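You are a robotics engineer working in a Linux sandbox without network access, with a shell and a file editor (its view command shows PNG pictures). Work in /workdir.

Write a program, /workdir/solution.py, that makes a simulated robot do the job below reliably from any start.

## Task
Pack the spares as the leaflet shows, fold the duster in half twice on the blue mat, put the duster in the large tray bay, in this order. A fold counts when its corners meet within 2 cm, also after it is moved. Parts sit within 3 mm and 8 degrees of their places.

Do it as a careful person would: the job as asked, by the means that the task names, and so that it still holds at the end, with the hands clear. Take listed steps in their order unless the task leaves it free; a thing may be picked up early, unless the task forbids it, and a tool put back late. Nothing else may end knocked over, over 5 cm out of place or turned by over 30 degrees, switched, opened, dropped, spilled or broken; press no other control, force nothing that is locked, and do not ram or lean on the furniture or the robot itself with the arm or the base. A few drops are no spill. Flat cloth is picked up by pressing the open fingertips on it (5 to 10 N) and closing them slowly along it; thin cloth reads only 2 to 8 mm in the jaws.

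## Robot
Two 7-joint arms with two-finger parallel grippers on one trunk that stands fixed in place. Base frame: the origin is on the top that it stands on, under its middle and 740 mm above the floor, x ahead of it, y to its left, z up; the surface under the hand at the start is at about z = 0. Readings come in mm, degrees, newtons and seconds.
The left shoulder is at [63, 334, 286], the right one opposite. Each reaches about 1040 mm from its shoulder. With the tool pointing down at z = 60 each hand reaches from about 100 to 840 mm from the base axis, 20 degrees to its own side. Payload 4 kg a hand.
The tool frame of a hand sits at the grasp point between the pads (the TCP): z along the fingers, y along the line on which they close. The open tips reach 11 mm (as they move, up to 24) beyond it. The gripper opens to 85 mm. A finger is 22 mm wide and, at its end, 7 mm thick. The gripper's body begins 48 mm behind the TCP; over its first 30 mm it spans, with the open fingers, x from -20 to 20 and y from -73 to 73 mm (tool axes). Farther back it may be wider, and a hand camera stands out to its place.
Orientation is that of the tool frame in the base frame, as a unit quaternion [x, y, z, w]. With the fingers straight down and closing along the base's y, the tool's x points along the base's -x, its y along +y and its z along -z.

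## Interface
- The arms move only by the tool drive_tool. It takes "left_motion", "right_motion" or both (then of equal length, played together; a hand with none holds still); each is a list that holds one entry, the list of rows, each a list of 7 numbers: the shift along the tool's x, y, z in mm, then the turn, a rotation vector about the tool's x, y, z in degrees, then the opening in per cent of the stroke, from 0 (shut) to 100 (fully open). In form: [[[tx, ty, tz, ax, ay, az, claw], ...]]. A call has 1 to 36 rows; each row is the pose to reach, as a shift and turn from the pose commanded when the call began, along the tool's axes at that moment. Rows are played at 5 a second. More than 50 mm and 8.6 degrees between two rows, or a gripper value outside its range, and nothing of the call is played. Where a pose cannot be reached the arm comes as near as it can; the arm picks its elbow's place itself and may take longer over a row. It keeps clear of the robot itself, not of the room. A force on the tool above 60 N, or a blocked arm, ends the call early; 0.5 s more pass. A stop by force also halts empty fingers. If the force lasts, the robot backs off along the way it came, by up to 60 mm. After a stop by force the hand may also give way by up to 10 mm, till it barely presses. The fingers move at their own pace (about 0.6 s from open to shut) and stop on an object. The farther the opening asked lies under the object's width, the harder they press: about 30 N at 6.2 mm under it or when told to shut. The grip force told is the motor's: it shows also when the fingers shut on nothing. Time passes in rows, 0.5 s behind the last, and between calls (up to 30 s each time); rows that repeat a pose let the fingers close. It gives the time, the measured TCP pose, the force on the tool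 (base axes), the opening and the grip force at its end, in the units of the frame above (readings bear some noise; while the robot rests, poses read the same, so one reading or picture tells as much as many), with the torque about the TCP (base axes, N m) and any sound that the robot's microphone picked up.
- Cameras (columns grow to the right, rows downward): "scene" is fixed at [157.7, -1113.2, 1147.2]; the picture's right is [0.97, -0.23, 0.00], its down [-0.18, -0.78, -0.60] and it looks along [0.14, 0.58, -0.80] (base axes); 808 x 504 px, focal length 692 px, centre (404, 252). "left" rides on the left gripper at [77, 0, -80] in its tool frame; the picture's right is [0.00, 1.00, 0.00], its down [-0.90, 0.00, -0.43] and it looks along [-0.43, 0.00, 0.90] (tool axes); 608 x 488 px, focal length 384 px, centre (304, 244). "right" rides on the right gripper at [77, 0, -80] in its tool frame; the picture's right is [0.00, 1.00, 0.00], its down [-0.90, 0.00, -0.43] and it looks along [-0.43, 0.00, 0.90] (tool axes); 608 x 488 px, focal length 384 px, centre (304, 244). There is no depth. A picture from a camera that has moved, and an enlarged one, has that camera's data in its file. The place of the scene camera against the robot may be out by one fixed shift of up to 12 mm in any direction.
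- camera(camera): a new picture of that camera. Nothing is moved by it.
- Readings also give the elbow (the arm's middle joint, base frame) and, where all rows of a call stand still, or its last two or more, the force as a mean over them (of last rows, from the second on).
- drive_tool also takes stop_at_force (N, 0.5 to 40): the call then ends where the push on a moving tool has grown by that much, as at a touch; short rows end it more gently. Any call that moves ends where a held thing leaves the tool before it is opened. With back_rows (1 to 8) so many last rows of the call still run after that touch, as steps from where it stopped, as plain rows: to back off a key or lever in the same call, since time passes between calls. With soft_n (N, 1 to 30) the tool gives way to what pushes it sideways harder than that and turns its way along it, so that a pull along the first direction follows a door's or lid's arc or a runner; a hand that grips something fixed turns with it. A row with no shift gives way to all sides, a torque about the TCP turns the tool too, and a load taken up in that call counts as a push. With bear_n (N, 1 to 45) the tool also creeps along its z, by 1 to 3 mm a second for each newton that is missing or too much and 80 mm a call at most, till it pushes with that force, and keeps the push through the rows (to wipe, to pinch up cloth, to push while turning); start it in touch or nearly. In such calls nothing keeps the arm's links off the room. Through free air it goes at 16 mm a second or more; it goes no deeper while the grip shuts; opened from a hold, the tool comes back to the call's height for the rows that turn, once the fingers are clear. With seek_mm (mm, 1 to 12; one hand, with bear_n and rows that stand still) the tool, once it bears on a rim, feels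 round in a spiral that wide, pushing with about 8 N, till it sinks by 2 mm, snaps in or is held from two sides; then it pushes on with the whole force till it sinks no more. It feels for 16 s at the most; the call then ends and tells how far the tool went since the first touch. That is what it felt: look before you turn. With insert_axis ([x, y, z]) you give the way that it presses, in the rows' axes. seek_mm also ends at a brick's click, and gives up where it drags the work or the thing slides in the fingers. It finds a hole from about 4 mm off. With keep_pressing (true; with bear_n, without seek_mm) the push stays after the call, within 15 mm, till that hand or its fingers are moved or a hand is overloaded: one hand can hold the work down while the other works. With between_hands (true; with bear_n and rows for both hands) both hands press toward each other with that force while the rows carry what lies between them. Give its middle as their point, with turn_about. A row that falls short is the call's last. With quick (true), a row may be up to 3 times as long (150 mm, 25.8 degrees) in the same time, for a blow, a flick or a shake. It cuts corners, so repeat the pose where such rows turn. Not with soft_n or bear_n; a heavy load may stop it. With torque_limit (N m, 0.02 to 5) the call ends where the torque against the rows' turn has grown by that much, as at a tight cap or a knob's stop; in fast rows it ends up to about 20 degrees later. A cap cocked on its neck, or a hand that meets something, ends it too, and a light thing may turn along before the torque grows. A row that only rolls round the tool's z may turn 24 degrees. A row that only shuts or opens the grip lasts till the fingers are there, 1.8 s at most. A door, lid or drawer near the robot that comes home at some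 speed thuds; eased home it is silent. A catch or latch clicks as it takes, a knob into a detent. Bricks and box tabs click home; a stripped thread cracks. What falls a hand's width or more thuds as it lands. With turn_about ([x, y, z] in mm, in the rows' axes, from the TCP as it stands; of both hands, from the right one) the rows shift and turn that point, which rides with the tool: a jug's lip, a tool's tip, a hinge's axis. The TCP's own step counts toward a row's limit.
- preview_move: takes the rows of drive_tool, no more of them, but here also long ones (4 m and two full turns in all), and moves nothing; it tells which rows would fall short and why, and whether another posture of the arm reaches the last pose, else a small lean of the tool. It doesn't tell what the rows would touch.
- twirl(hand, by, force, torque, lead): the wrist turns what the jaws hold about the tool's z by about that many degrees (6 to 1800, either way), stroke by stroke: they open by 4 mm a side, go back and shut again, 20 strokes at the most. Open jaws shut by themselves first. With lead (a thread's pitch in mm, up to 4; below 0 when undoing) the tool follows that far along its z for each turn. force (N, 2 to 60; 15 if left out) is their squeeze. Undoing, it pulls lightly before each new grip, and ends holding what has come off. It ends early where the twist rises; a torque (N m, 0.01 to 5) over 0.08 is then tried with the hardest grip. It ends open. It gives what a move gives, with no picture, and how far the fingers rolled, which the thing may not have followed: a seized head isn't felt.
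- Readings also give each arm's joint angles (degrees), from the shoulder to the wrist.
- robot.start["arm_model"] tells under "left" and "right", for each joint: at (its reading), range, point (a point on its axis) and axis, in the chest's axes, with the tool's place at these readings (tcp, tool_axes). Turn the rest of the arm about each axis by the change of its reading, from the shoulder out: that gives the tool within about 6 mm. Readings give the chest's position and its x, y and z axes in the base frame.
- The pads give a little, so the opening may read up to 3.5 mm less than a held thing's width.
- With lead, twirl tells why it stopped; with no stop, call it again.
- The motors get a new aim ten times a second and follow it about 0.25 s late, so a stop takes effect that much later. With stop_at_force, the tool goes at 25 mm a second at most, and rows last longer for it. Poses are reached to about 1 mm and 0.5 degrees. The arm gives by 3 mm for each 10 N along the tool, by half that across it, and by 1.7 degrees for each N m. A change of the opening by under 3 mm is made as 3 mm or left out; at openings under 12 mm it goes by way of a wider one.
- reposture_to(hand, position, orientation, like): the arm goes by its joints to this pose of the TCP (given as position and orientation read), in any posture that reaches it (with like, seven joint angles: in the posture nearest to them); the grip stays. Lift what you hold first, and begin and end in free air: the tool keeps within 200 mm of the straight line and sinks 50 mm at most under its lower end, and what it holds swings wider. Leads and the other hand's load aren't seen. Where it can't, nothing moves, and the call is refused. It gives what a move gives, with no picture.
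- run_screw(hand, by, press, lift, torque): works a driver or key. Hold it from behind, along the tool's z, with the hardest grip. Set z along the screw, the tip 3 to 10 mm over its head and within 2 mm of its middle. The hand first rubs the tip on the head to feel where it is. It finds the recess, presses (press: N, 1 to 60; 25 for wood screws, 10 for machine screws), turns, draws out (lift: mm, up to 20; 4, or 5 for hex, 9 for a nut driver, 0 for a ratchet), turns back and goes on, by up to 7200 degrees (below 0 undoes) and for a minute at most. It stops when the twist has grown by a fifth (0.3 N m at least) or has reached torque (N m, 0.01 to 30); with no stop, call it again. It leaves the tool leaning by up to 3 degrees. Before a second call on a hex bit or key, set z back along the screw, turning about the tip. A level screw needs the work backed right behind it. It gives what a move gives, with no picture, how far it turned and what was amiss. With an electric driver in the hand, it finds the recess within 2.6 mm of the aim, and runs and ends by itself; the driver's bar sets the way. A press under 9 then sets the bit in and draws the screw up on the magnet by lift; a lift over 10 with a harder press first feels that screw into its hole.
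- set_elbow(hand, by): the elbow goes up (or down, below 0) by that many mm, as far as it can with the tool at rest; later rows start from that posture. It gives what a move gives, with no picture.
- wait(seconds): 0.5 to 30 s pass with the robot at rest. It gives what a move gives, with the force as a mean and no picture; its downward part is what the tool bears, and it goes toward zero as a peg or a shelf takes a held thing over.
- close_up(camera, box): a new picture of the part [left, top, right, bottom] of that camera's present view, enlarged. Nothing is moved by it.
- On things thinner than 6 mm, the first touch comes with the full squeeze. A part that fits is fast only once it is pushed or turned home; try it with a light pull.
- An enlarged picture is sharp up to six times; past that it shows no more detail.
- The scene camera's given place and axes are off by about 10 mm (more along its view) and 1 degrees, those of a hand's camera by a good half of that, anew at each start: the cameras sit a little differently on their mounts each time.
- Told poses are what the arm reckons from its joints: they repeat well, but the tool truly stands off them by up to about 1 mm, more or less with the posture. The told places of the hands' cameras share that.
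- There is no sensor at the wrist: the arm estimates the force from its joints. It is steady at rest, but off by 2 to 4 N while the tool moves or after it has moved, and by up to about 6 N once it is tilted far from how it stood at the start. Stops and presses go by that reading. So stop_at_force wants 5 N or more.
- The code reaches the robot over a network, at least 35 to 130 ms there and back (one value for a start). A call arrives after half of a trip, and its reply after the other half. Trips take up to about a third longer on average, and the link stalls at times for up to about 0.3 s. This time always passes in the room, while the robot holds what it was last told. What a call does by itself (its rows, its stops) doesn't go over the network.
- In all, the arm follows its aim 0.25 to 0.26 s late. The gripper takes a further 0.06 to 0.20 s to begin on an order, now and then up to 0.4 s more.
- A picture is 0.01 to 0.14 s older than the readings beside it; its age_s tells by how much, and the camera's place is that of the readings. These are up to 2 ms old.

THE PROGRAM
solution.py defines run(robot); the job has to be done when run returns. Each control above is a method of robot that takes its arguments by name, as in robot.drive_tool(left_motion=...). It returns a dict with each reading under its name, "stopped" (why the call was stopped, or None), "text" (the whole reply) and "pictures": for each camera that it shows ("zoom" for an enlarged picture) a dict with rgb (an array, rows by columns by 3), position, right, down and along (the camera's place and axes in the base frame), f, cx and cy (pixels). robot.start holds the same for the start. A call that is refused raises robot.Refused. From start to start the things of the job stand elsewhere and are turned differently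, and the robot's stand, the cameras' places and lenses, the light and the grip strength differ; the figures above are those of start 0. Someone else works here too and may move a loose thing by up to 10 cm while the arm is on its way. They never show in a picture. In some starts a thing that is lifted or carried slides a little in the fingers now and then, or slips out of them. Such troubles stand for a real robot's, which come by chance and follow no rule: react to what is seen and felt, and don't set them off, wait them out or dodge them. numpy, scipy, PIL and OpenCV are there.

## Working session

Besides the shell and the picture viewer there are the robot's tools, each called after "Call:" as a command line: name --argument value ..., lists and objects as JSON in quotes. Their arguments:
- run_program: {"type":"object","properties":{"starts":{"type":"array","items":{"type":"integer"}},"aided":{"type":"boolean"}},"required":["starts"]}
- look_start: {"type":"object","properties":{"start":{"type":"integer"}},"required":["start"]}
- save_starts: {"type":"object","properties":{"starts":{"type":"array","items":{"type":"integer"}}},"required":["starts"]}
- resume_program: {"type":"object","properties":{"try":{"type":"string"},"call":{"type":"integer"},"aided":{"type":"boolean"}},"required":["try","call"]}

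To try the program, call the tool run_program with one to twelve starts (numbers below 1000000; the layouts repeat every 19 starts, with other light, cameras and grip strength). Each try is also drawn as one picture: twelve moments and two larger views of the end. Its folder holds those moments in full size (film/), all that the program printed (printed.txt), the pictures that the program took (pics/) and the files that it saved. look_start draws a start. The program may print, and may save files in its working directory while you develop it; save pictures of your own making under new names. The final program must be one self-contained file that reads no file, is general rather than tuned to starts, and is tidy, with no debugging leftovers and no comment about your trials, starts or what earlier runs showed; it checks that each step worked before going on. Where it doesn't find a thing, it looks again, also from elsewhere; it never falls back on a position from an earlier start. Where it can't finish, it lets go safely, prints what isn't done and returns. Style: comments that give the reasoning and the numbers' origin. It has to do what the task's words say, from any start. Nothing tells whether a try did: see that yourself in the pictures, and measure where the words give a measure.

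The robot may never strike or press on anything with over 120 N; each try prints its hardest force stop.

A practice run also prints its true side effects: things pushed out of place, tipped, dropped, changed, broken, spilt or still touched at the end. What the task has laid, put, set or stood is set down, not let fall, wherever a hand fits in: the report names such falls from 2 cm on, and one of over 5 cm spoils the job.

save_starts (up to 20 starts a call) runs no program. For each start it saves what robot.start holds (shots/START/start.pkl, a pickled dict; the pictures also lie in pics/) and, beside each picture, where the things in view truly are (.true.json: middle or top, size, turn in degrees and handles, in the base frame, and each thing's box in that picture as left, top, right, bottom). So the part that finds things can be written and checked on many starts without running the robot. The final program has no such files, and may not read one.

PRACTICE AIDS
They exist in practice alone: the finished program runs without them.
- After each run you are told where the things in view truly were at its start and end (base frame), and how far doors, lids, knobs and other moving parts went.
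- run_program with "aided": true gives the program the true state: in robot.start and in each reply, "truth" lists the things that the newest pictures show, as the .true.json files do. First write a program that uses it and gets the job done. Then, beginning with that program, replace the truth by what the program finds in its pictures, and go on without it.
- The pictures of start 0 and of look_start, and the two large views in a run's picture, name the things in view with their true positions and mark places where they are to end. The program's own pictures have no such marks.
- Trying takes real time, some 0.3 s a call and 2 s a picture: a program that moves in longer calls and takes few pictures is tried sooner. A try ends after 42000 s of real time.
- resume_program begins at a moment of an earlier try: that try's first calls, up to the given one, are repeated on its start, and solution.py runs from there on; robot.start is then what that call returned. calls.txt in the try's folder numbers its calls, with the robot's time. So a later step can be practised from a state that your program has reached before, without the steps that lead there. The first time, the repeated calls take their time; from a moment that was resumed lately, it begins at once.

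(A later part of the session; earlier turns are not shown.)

View /workdir/tmp/m.png

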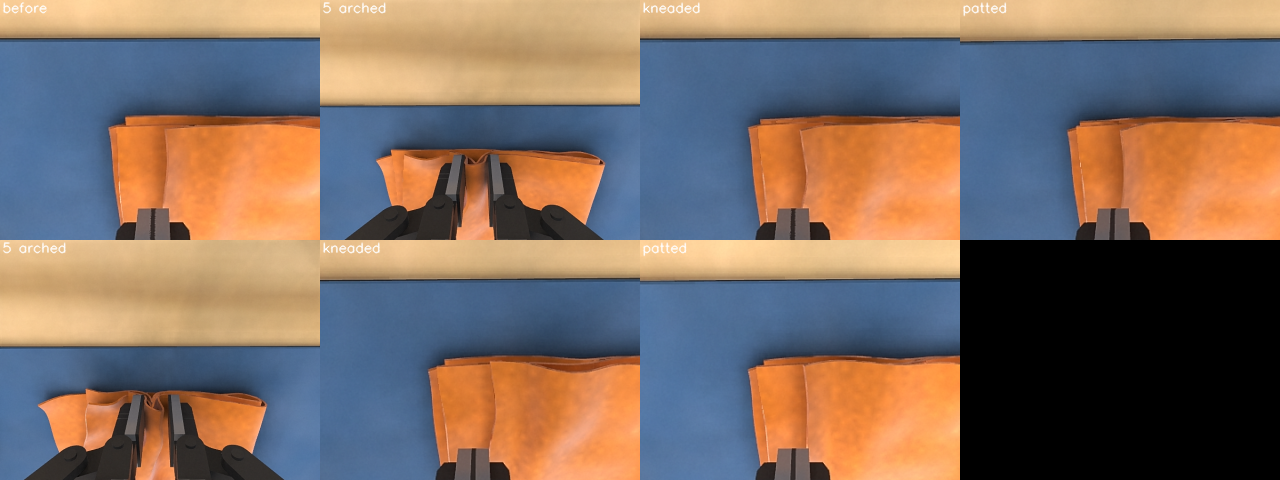

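```bash
cd /workdir; ls dev dev/src; wc dev/src/*.py
```

```text
dev:
__pycache__
base.py
build.sh
cl.py
droptest.py
dv.py
ex.py
ex2.py
ex3.py
ex4.py
ex5.py
lg.sh
main.py
mc.py
mont.py
ov.py
r.sh
replay.py
shots.py
src
src_ctx9
st.py
t.sh
tiles.py
v0.py
x2.py

dev/src:
a_head.py
b_see.py
c_move.py
d_bench.py
e_pack.py
f_outline.py
g_fold.py
z_run.py
   118    754   5328 dev/src/a_head.py
   311   2391  18852 dev/src/b_see.py
   178   1044   9132 dev/src/c_move.py
   108    746   6011 dev/src/d_bench.py
   364   2704  21497 dev/src/e_pack.py
   136   1084   8232 dev/src/f_outline.py
   548   3937  31241 dev/src/g_fold.py
    10     12    145 dev/src/z_run.py
  1773  12672 100438 total
```

```bash
cd /workdir; sed -n 1,420p dev/src/g_fold.py
```

```text
# --------------------------------------------------------------------------- the duster

CLOTH_TOP = MAT_TOP + 2.0
# Mat coordinates that leave room for both hands between the trunk, the right arm's foot, the leaflet and the tray.
RIGHT_HEM, NEAR_HEM, FAR_HEM = 160.0, -65.0, 205.0
LAYER = 0.85    # thickness of the cloth under a pressing finger
PINCH = 45.0    # opening from which flat cloth is gathered
INSET = 18.0    # from a corner to the middle of the fingers that hold it
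OTHER = {"left": "right", "right": "left"}
ABREAST, WIDEST = 195.0, 285.0   # least and greatest distance of the hands side by side


class Folder:
    """Spreads the duster, folds it and lays it in the bay."""

    def __init__(self, bench):
        self.bench, self.arms, self.mat = bench, bench.arms, bench.mat
        self.yaw = self.mat.yaw + 180   # jaws across the line between the hands, cameras toward the tray
        self.sure = []                  # places known to be the cloth's own corners
        self.used = []                  # places where it was last held
        self.drawn = None               # the way that it was last drawn over the mat

    # ---- looking

    def view_of(self, hand, place, height):
        """The outline from right above `place`. The camera is tipped so that it shows above the fingers."""
        pose = Pose.looking(at_height(place, 0) - self.mat.u * height * np.tan(np.radians(13)),
                            height / np.cos(np.radians(13)), self.yaw, 13)
        return Outline(self.bench.look(hand, pose), CLOTH_TOP)

    def survey(self, place=None):
        """The whole outline, wherever the duster has got to."""
        mat = self.mat
        place = mat(0, 70) if place is None else place
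        self.bench.park("right")
        for hand, place in (("left", place), ("left", mat(-120, 120)), ("right", mat(300, 0)), ("left", mat(20, 250))):
            if hand == "right":
                self.bench.park("left")
            outline = self.view_of(hand, place, 540)
            if outline.area and not outline.whole and np.hypot(*(outline.middle - place)[:2]) > 40:
                outline = self.view_of(hand, outline.middle, 560)
            if outline.area:
                return outline
            self.bench.park(hand)
        raise Trouble("the duster was not found")

    # ---- taking hold

    def reach(self, hand, tips, yaw, gap=0.0, way=None):
        """The pose with the fingertips at `tips`, leaning toward `way` as much as the arm needs. By
        default that is along the fingers' width, so that both of them touch."""
        if way is None:
            way = heading(yaw) * np.sign(heading(yaw) @ (SHOULDER[hand] - tips))
        pose = Pose.of_tips(tips, yaw, 0 * UP, gap)
        for _ in range(3):
            pose = Pose.of_tips(tips, yaw, Pose(pose.place, yaw).eased(hand, way).lean, gap)
        return pose

    def strain(self, hand, grip):
        """How awkward a grip is, from 0 on; infinite if the hand would be too near the tray's walls or the leaflet."""
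        (u, v), in_tray = self.mat.local(grip.place), self.bench.tray.local(grip.place)
        lean = np.linalg.norm(grip.lean)
        clear = u < 188 and v < (220 if u > -20 else 300) or hand == "right" and np.all(abs(in_tray - BAY_CENTRE) < (72, 58))
        if not clear or lean > 36 or np.hypot(*grip.place[:2]) < 80:
            return np.inf
        return lean / 100 + max(abs(grip.yaw - 110) - 60, 0) / 200

    def corner_grip(self, hand, outline, corner, toward):
        """Jaws across the hem that runs from this corner toward the other hand, the outer finger off the cloth."""
        hem = unit(sum(corner.edges)) if corner.angle < 60 else max(corner.edges, key=lambda edge: edge @ toward)
        hem = hem if hem @ toward > 0.7 else toward
        frame = Frame(corner.place, bearing(hem))
        along, across = frame.local(outline.points).T
        under = across[(abs(along - INSET) < 8) & (abs(across) < 45)]
        side = np.sign(frame.v @ (outline.middle - corner.place))
        # 6 mm inside the hem; a tip that is narrower than the jaws is taken by its middle.
        if len(under) == 0:
            offset = 0.0
        elif np.ptp(under) > 6 and (abs(along - INSET)[abs(across) < 45] < 2).sum() > 5 and np.ptp(under) < 34:
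            offset = (under.max() + under.min()) / 2
        else:
            offset = side * (np.percentile(side * under, 15) + 6)
        yaw = bearing(hem if hand == "left" else -hem) + 180
        return self.reach(hand, frame(INSET, offset, CLOTH_TOP), 135 + wrap(yaw - 135), PINCH)

    def holding(self, *hands):
        return all(self.arms.width(hand) > 1.0 for hand in hands)   # empty jaws read 0

    def pinch(self, grips):
        """Press the open fingertips on the cloth and shut them slowly."""
        arms = self.arms
        if not arms.go(**{hand: grip.shifted(85 * UP) for hand, grip in grips.items()}):
            return False
        arms.go(15.0, **{hand: grip.shifted(18 * UP) for hand, grip in grips.items()})
        for hand in grips:
            for _ in range(2):
                if arms.force(hand)[2] < 3.5:
                    arms.touch(hand, arms.aim[hand].place[2] - grips[hand].place[2] + 9)
        for _ in range(3):   # cloth that slides from under a finger ends the call, as if it had been dropped
            wide = max(arms.width(hand) for hand in grips)
            if wide < 13 or arms.play({hand: [arms.aim[hand].but(gap=gap) for gap in closing(wide)] for hand in grips}, bear_n=7):
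                break
        log("  pinched", *[(h[0], round(arms.measured(h).place[2]), arms.width(h)) for h in grips])
        return self.holding(*grips)

    def let_go(self, *hands, gap=36.0):
        self.arms.jaws(3, **{hand: gap for hand in hands})
        self.arms.lift(130, *hands, step=15.0)

    def ready(self):
        """Poses from which the hands can get to any grips side by side."""
        return {"left": Pose(self.mat(-80, 100, 220), self.yaw), "right": Pose(self.mat(160, 100, 220), self.yaw)}

    def abreast(self, us, path):
        """Poses that take the fingertips of the hands, each at its u, along a path of (v, z)."""
        return {hand: [self.reach(hand, self.mat(u, v, z), self.yaw, way=-self.mat.v) for v, z in path] for hand, u in us.items()}

    def track(self, us, path, step=20.0):
        return self.arms.go(step, -self.mat.v, **self.abreast(us, path))

    def raising(self, grips, us, z):
        """Poses from two grips up to the height z over the mat's middle. The hands swing round each
        other, since on straight lines they could come too close."""
        starts = {hand: grip.shifted(60 * UP).but(gap=0.0) for hand, grip in grips.items()}
        ends = self.abreast(us, [(100, z)])
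        rows = {hand: [starts[hand]] for hand in HANDS}
        for t in (0.25, 0.5, 0.75, 1.0):
            left, right = (starts[hand].toward(ends[hand][0], t) for hand in HANDS)
            line = right.place - left.place
            apart = unit(line) * max(us["right"] - us["left"] - np.linalg.norm(line), 0) / 2
            rows["left"].append(left.shifted(-apart).eased("left"))
            rows["right"].append(right.shifted(apart).eased("right"))
        return rows

    @staticmethod
    def stations(grips, beyond):
        """The hands' u that keep their distance, with `beyond` mm of cloth outside the right one."""
        span = min(np.hypot(*(grips["right"].place - grips["left"].place)[:2]), WIDEST)
        return {"left": RIGHT_HEM - beyond - span, "right": RIGHT_HEM - beyond}

    # ---- spreading

    def rate(self, corner):
        def among(places):
            return any(np.hypot(*(corner.place - p)[:2]) < 35 for p in places)
        return corner.clean + 0.2 * (corner.angle < 100) + 0.4 * among(self.sure) - 0.3 * among(self.used)

    def best_pair(self, outline):
        """The two places most likely to be the ends of one hem, and the grips for them; None if there are none."""
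        plans = []
        for left, right in outline.pairs():
            span = np.linalg.norm(right.place - left.place)
            toward = unit(right.place - left.place)
            # The arms can cross only a little. Two doubled corners would just keep the folds between them.
            if span > ABREAST + 2 * INSET and toward[1] < 0.5 and max(left.clean, right.clean) > 0.55:
                grips = {"left": self.corner_grip("left", outline, left, toward),
                         "right": self.corner_grip("right", outline, right, -toward)}
                merit = self.rate(left) + self.rate(right) - sum(self.strain(*g) for g in grips.items())
                merit += (span < DUSTER + 15) * (0.3 + 0.5 * outline.straight(left.place, right.place))
                plans.append((merit, (left, right), grips))
        for merit, pair, grips in sorted((p for p in plans if p[0] > -np.inf), key=lambda plan: -plan[0])[:8]:
            up = self.raising(grips, self.stations(grips, INSET + pair[1].short), 290)
            if self.arms.can({hand: [self.ready()[hand], grip.shifted(85 * UP), grip] + up[hand] for hand, grip in grips.items()}):
                log(" pair", merit, *[c.clean for c in pair], *[c.short for c in pair], *[self.mat.local(g.place) for g in grips.values()],
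                    *[round(g.yaw) for g in grips.values()], np.linalg.norm(grips["right"].lean))
                return pair, grips
            log(" cannot", merit, *[self.mat.local(g.place) for g in grips.values()])
        return None

    def lay_out(self, beyond, onward, stretch):
        """Hang the duster from both hands and lay it out toward the far (1) or near (-1) side of the mat."""
        mat, arms = self.mat, self.arms
        us = self.stations(arms.aim, beyond)
        arms.go(25.0, **self.raising(arms.aim, us, 290))
        if not self.holding(*HANDS):
            return self.go_on_singly()
        room = us["left"] - (us["right"] - WIDEST)
        if stretch and room > 15:
            # A stop at 5 N comes some 15 mm after the cloth is taut, as the arms give.
            arms.go(5.0, left=arms.aim["left"].shifted(-room * mat.u), stop_at_force=5)
            us["left"] = min(us["left"], mat.local(arms.aim["left"].place)[0] + 15)
            log("  taut", us["right"] - us["left"], arms.now["stopped"] and "stop", arms.force("left") @ mat.u)
        first, last = (NEAR_HEM - 10, FAR_HEM - 15) if onward > 0 else (FAR_HEM, NEAR_HEM + 15)
        for path, step in (([(first, 290), (first, 262)], 25.0), ([(last - 70 * onward, 70), (last, 12)], 15.0)):
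            if not self.holding(*HANDS) or not self.track(us, path, step):
                return self.go_on_singly()
        log("  held", arms.width("left"), arms.width("right"))
        self.let_go(*HANDS)
        self.used = [mat(us["left"] - INSET, last + 15 * onward), mat(RIGHT_HEM, last + 15 * onward)]
        self.drawn = onward * mat.v

    def go_on_singly(self):
        """One of two hands has lost the duster: the other still has to lay it down."""
        hand = max(HANDS, key=self.arms.width)
        log("  singly", hand, self.arms.width(hand))
        self.let_go(OTHER[hand])
        self.bench.park(OTHER[hand])
        if self.holding(hand):
            self.trail(hand)
        self.let_go(hand)

    def hang_out(self, outline, pair, grips):
        left, right = (corner.place for corner in pair)
        # It leaves the jaws cleanly only if it trails on the side where it lay when they took it. That matters
        # when these are surely its corners; if not, it is laid outward, where its next ones are best reached.
        beyond = np.cross(right - left, outline.middle - left)[2] > 0
        onward = -1 if beyond and min(self.rate(c) for c in pair) > P["natural"] else 1
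        self.arms.go(**self.ready())
        self.sure, self.used = [], [left, right]
        if self.pinch(grips):
            self.lay_out(INSET + pair[1].short, onward, stretch=not outline.straight(left, right))
        else:
            self.let_go(*HANDS)

    def drag_out(self, outline):
        """Begin afresh: hang the duster from one hand, by its top layer."""
        plans = []
        for corner in outline.corners():
            inward = unit(sum(corner.edges))
            for hand in HANDS:
                for depth in (40, 70):
                    grip = self.reach(hand, corner.place + depth * inward, 135 + wrap(bearing(inward) - 45, 180), PINCH)
                    plans.append((self.rate(corner) - self.strain(hand, grip) - (hand == "right") - depth / 30, hand, grip, corner))
        for merit, hand, grip, corner in sorted(plans, key=lambda plan: -plan[0]):
            self.bench.park(OTHER[hand])
            if merit > -np.inf and self.arms.can({hand: [grip.shifted(85 * UP), grip]}):
                log(" drag", hand, self.mat.local(grip.place), grip.yaw)
                self.sure, self.used = [], [corner.place]
                if not (self.pinch({hand: grip}) and self.trail(hand)):
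                    self.let_go(hand)
                return
        raise Trouble("the duster lies where it can't be picked up")

    def trail(self, hand):
        """Draw the hanging duster out along the mat. What trails farthest is a corner. Hung from that
        as well, it shows the next corners. True if it has been let go."""
        mat, arms = self.mat, self.arms
        start, end = (mat(130, 60, 365), mat(-140, 180, 40)) if hand == "left" else (mat(-90, 130, 400), mat(150, 110, 40))
        arms.lift(250 if hand == "left" else 400, hand, step=25.0)
        for place, step in ((start, 25.0), (end, 20.0)):
            if self.holding(hand):
                arms.go(step, **{hand: Pose(place, self.yaw)})
        self.used, self.drawn = [], unit(at_height(end - start, 0))
        if hand == "right" or not self.holding(hand):
            return False
        outline = self.view_tail()
        tail = min(outline.corners() if outline.area else [], key=lambda c: c.place @ self.drawn, default=None)
        if tail is None:
            return False
        grip = self.corner_grip("right", outline, tail, unit(at_height(end - tail.place, 0)))
        log(" tail", mat.local(grip.place), grip.yaw, np.linalg.norm(grip.lean))
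        if self.strain("right", grip) == np.inf or not arms.can({"right": [grip.shifted(85 * UP), grip]}):
            return False
        if not self.pinch({"right": grip}):
            self.let_go("right")
            return False
        self.lay_out(INSET, 1, stretch=True)
        self.sure = self.used[1:]
        return True

    def view_tail(self):
        return Outline(self.bench.look("right", Pose.looking(self.mat(20, 100), 420, self.yaw, 20)), CLOTH_TOP)

    def lies_flat(self, outline, limit):
        """Its corners, if it lies open and none of them is short by `limit`."""
        quad = outline.quad(self.mat.yaw)
        short, bulge = outline.misfit(quad)
        log(" flat?", outline.area / DUSTER ** 2, lengths(quad), short, bulge, outline.flat.sum() / outline.area)
        square = np.all(abs(lengths(quad) - DUSTER) < 13) and outline.area > 0.9 * DUSTER ** 2
        return quad if outline.whole and square and max(*short, bulge) < limit else None

    def straighten(self, outline):
        """Of a duster that lies open but for its corners: roll those out and pat them flat."""
        if (quad := self.lies_flat(outline, 50)) is None:
            return outline
        curled = np.flatnonzero(outline.misfit(quad)[0] > 11)
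        for k in curled:
            outward = unit(quad[k] - quad[k ^ 2])
            any(self.smooth(hand, [quad[k] - 92 * outward], outward, 1) for hand in HANDS)
        if len(curled) and (quad := self.lies_flat(outline := self.survey(quad.mean(axis=0)), 16)) is None:
            return outline
        self.dress(quad, 1, 0, 3, 2, 1)
        return self.survey(quad.mean(axis=0))

    def spread(self):
        """Lay the duster out again and again, each time by its best corners, until it lies flat. Gives its corners."""
        best, stale = 0.0, 0
        for _ in range(ROUNDS):
            outline = self.straighten(self.survey())
            if (quad := self.lies_flat(outline, 12)) is not None:
                return quad
            open_part = outline.area / DUSTER ** 2
            if self.drawn is not None:   # what trails farthest lies farthest from the hands, and of a square that is a corner
                tail = outline.points[np.argmin(outline.points @ self.drawn)]
                if 0.38 < open_part < 0.6:
                    # Doubled over, it has a second corner on top of that one, just where a finger has to press.
                    inward = unit(at_height(outline.middle - tail, 0))
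                    self.draw(tail + 68 * inward, 45 * inward, 2)
                    outline = self.survey()
                    tail = outline.points[np.argmin(outline.points @ self.drawn)]
                self.sure, self.drawn = self.sure + [tail], None
            best, stale = (open_part, 0) if open_part > min(best + 0.08, 0.8) else (best, stale + 1)
            if stale < 2 and (plan := self.best_pair(outline)) is not None:
                self.hang_out(outline, *plan)
            else:
                self.drag_out(outline)
                best, stale = 0.0, 0
        raise Trouble("the duster could not be spread flat")

    # ---- smoothing

    def pressing(self, hand, place, yaw, layers, *heights, floor=MAT_TOP):
        """Poses of the shut fingers at these heights over where they would press that many layers flat."""
        lean = np.linalg.norm(self.reach(hand, at_height(place, floor), yaw, way=-self.mat.v).lean)
        touch = floor + LAYER * layers + 7 * np.sin(np.radians(lean))   # leaning, they touch with an edge
        return [self.reach(hand, at_height(place, touch + z), yaw, way=-self.mat.v) for z in heights]

    def pat(self, hand, yaw, spots, layers, floor=MAT_TOP):
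        """Press the shut fingers on each spot with about 10 N, which takes the creases of a grip out. They
        come straight down: the cloth clings to them, so that any stroke would pleat it. False if out of reach."""
        # The last rows are short so as not to strike; 3 mm is what the arm gives at 10 N.
        rows = [pose for spot in spots for pose in self.pressing(hand, spot, yaw, layers, 22, 8, 2, -3, -3, 22, floor=floor)]
        over = rows[0].shifted(50 * UP)
        if not self.arms.can({hand: [over] + rows[3::6]}):
            return False
        self.arms.go(**{hand: over})
        self.arms.go(30.0, -self.mat.v, **{hand: rows})
        self.arms.lift(110, hand)
        return True

    def smooth(self, hand, pins, way, layers):
        """Hold the cloth down at each pin with one finger and spread the other along `way`, just above it. That
        rolls out a hem that lies curled back. The hand leans so that only the first finger presses. False if out of reach."""
        arms, yaw = self.arms, 150 + wrap(bearing(way) - 60, 180)

        def pose(pin, gap):
            lean = np.arcsin(P["float"] / (gap + 7))
            tips = at_height(pin, MAT_TOP + LAYER * layers) + (gap / 2 + 7) * (np.cos(lean) * way + np.sin(lean) * UP)
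            return Pose.of_tips(tips, yaw, np.degrees(lean) * way, gap)
        self.bench.park(OTHER[hand])
        for pin in pins:
            rows = [pose(pin, gap) for gap in (16, *np.arange(16, STROKE + 1, 4.6))]
            if self.strain(hand, rows[-1]) == np.inf or not arms.can({hand: [rows[0].shifted(45 * UP), rows[0], rows[-1]]}):
                log("  no smooth", hand)
                return False
            arms.go(**{hand: rows[0].shifted(45 * UP)})
            arms.go(8.0, **{hand: [rows[0].shifted(z * UP) for z in (8, 2, -2)]})
            arms.play({hand: [row.shifted(-2 * UP) for row in rows] + [rows[-1].shifted(z * UP) for z in (8, 45)]})
        arms.lift(110, hand)
        log("  smoothed", snap=1)
        return True

    def dress(self, quad, layers, *corners):
        """Pat these corners of the quad flat, from the inside out."""
        for k in corners:
            along, across = (unit(quad[j] - quad[k]) for j in (k ^ 1, 3 - k))
            spots = [quad[k] + u * along + v * across for v in (33, 19, 5) for u in (29, 9)]
            for hand, other, yaw in (("left", "right", self.yaw), ("left", "right", self.yaw + 180), ("right", "left", self.yaw)):
                self.bench.park(other)
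                if self.pat(hand, yaw % 330, spots, layers):
                    break
                log("  no pat", k, hand, yaw)

    def corner(self, hand, quad, k, floor=0.0):
        """A close look at the far right (0) or far left (1) corner of a stack: where the top layer's corner
        is, and the one that shows farthest from it."""
        frame = Frame(quad[k], bearing(quad[0] - quad[1]) + 90 * k)
        view = self.bench.look(hand, Pose.looking(frame(-50, -20, floor) if k else frame(-38, -38, floor), 230, self.yaw + 45 + 45 * k, 19))
        top, other = (frame(*p) for p in layers_at(view, frame))
        log("  corner", k, self.mat.local(top), self.mat.local(other), snap=view)
        return top, other

    def draw(self, start, way, layers):
        """Move the top layer by one finger. The others stay, as the mat holds better than cloth on cloth."""
        rows = (self.pressing("left", start, self.yaw, layers, 60, 8, 2, -1, -1)
                + self.pressing("left", start + way, self.yaw, layers, -1, -1, 22))
        self.bench.park("right")
        if self.strain("left", rows[3]) < np.inf and self.arms.can({"left": rows[::3]}):
            self.arms.go(left=rows[0])
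            self.arms.go(8.0, -self.mat.v, left=rows[1:])
            self.arms.lift(110, "left")

    # ---- folding

    def fold_once(self, quad):
        """Lift it by its midline, so that both halves hang equally long, and lay them toward the near side."""
        left, right = (quad[1] + quad[2]) / 2, (quad[0] + quad[3]) / 2
        along = unit(right - left)
        yaw, off = 135 + wrap(bearing(along) + 45), P["bias"] * np.cross(UP, along)
        grips = {"left": self.reach("left", left + 35 * along + off, yaw, PINCH), "right": self.reach("right", right - 35 * along + off, yaw, PINCH)}
        self.arms.go(**self.ready())
        if self.pinch(grips):
            us = self.stations(self.arms.aim, 28)
            self.arms.go(15.0, **self.raising(self.arms.aim, us, 166))
            self.track(us, [(205, 166)])
            self.track(us, [(190, 136), (153, 101), (115, 61), (75, 26), (35, 12)], 12.0)
            log("  held", self.arms.width("left"), self.arms.width("right"))
        self.let_go(*HANDS, gap=34.0)

    def shove(self, hand, hem, inward, yaw, layers, depth):
        """Take all layers at a hem and raise them a little; False, with the hand clear, if one stayed
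        behind. A pinch would gather only the top layer. Here one finger stands on the cloth, `depth` from
        the hem, and the other on the mat, and that one shoves the hems up to the first. The hand rolls as
        it shuts, so that both stay down on their two levels."""
        arms, step = self.arms, LAYER * layers

        def poses(depth, wide):
            return [Pose.of_tips(at_height(hem, MAT_TOP + step / 2) + (depth - max(gap, 8) / 2) * inward, 135 + wrap(yaw - 135),
                                 np.degrees(step / (max(gap, P["level"][layers]) + 7)) * inward, gap) for gap in closing(wide)]
        rows = poses(depth, depth + 8)
        self.bench.park(OTHER[hand])
        if not arms.can({hand: [rows[0].shifted(60 * UP), rows[0], rows[-1]]}):
            log("  no shove")
            return 0
        arms.go(**{hand: rows[0].shifted(60 * UP)})
        arms.go(15.0, **{hand: rows[0].shifted(12 * UP)})
        arms.touch(hand, 21)
        sunk = (arms.aim[hand].place - rows[0].place)[2] * UP
```

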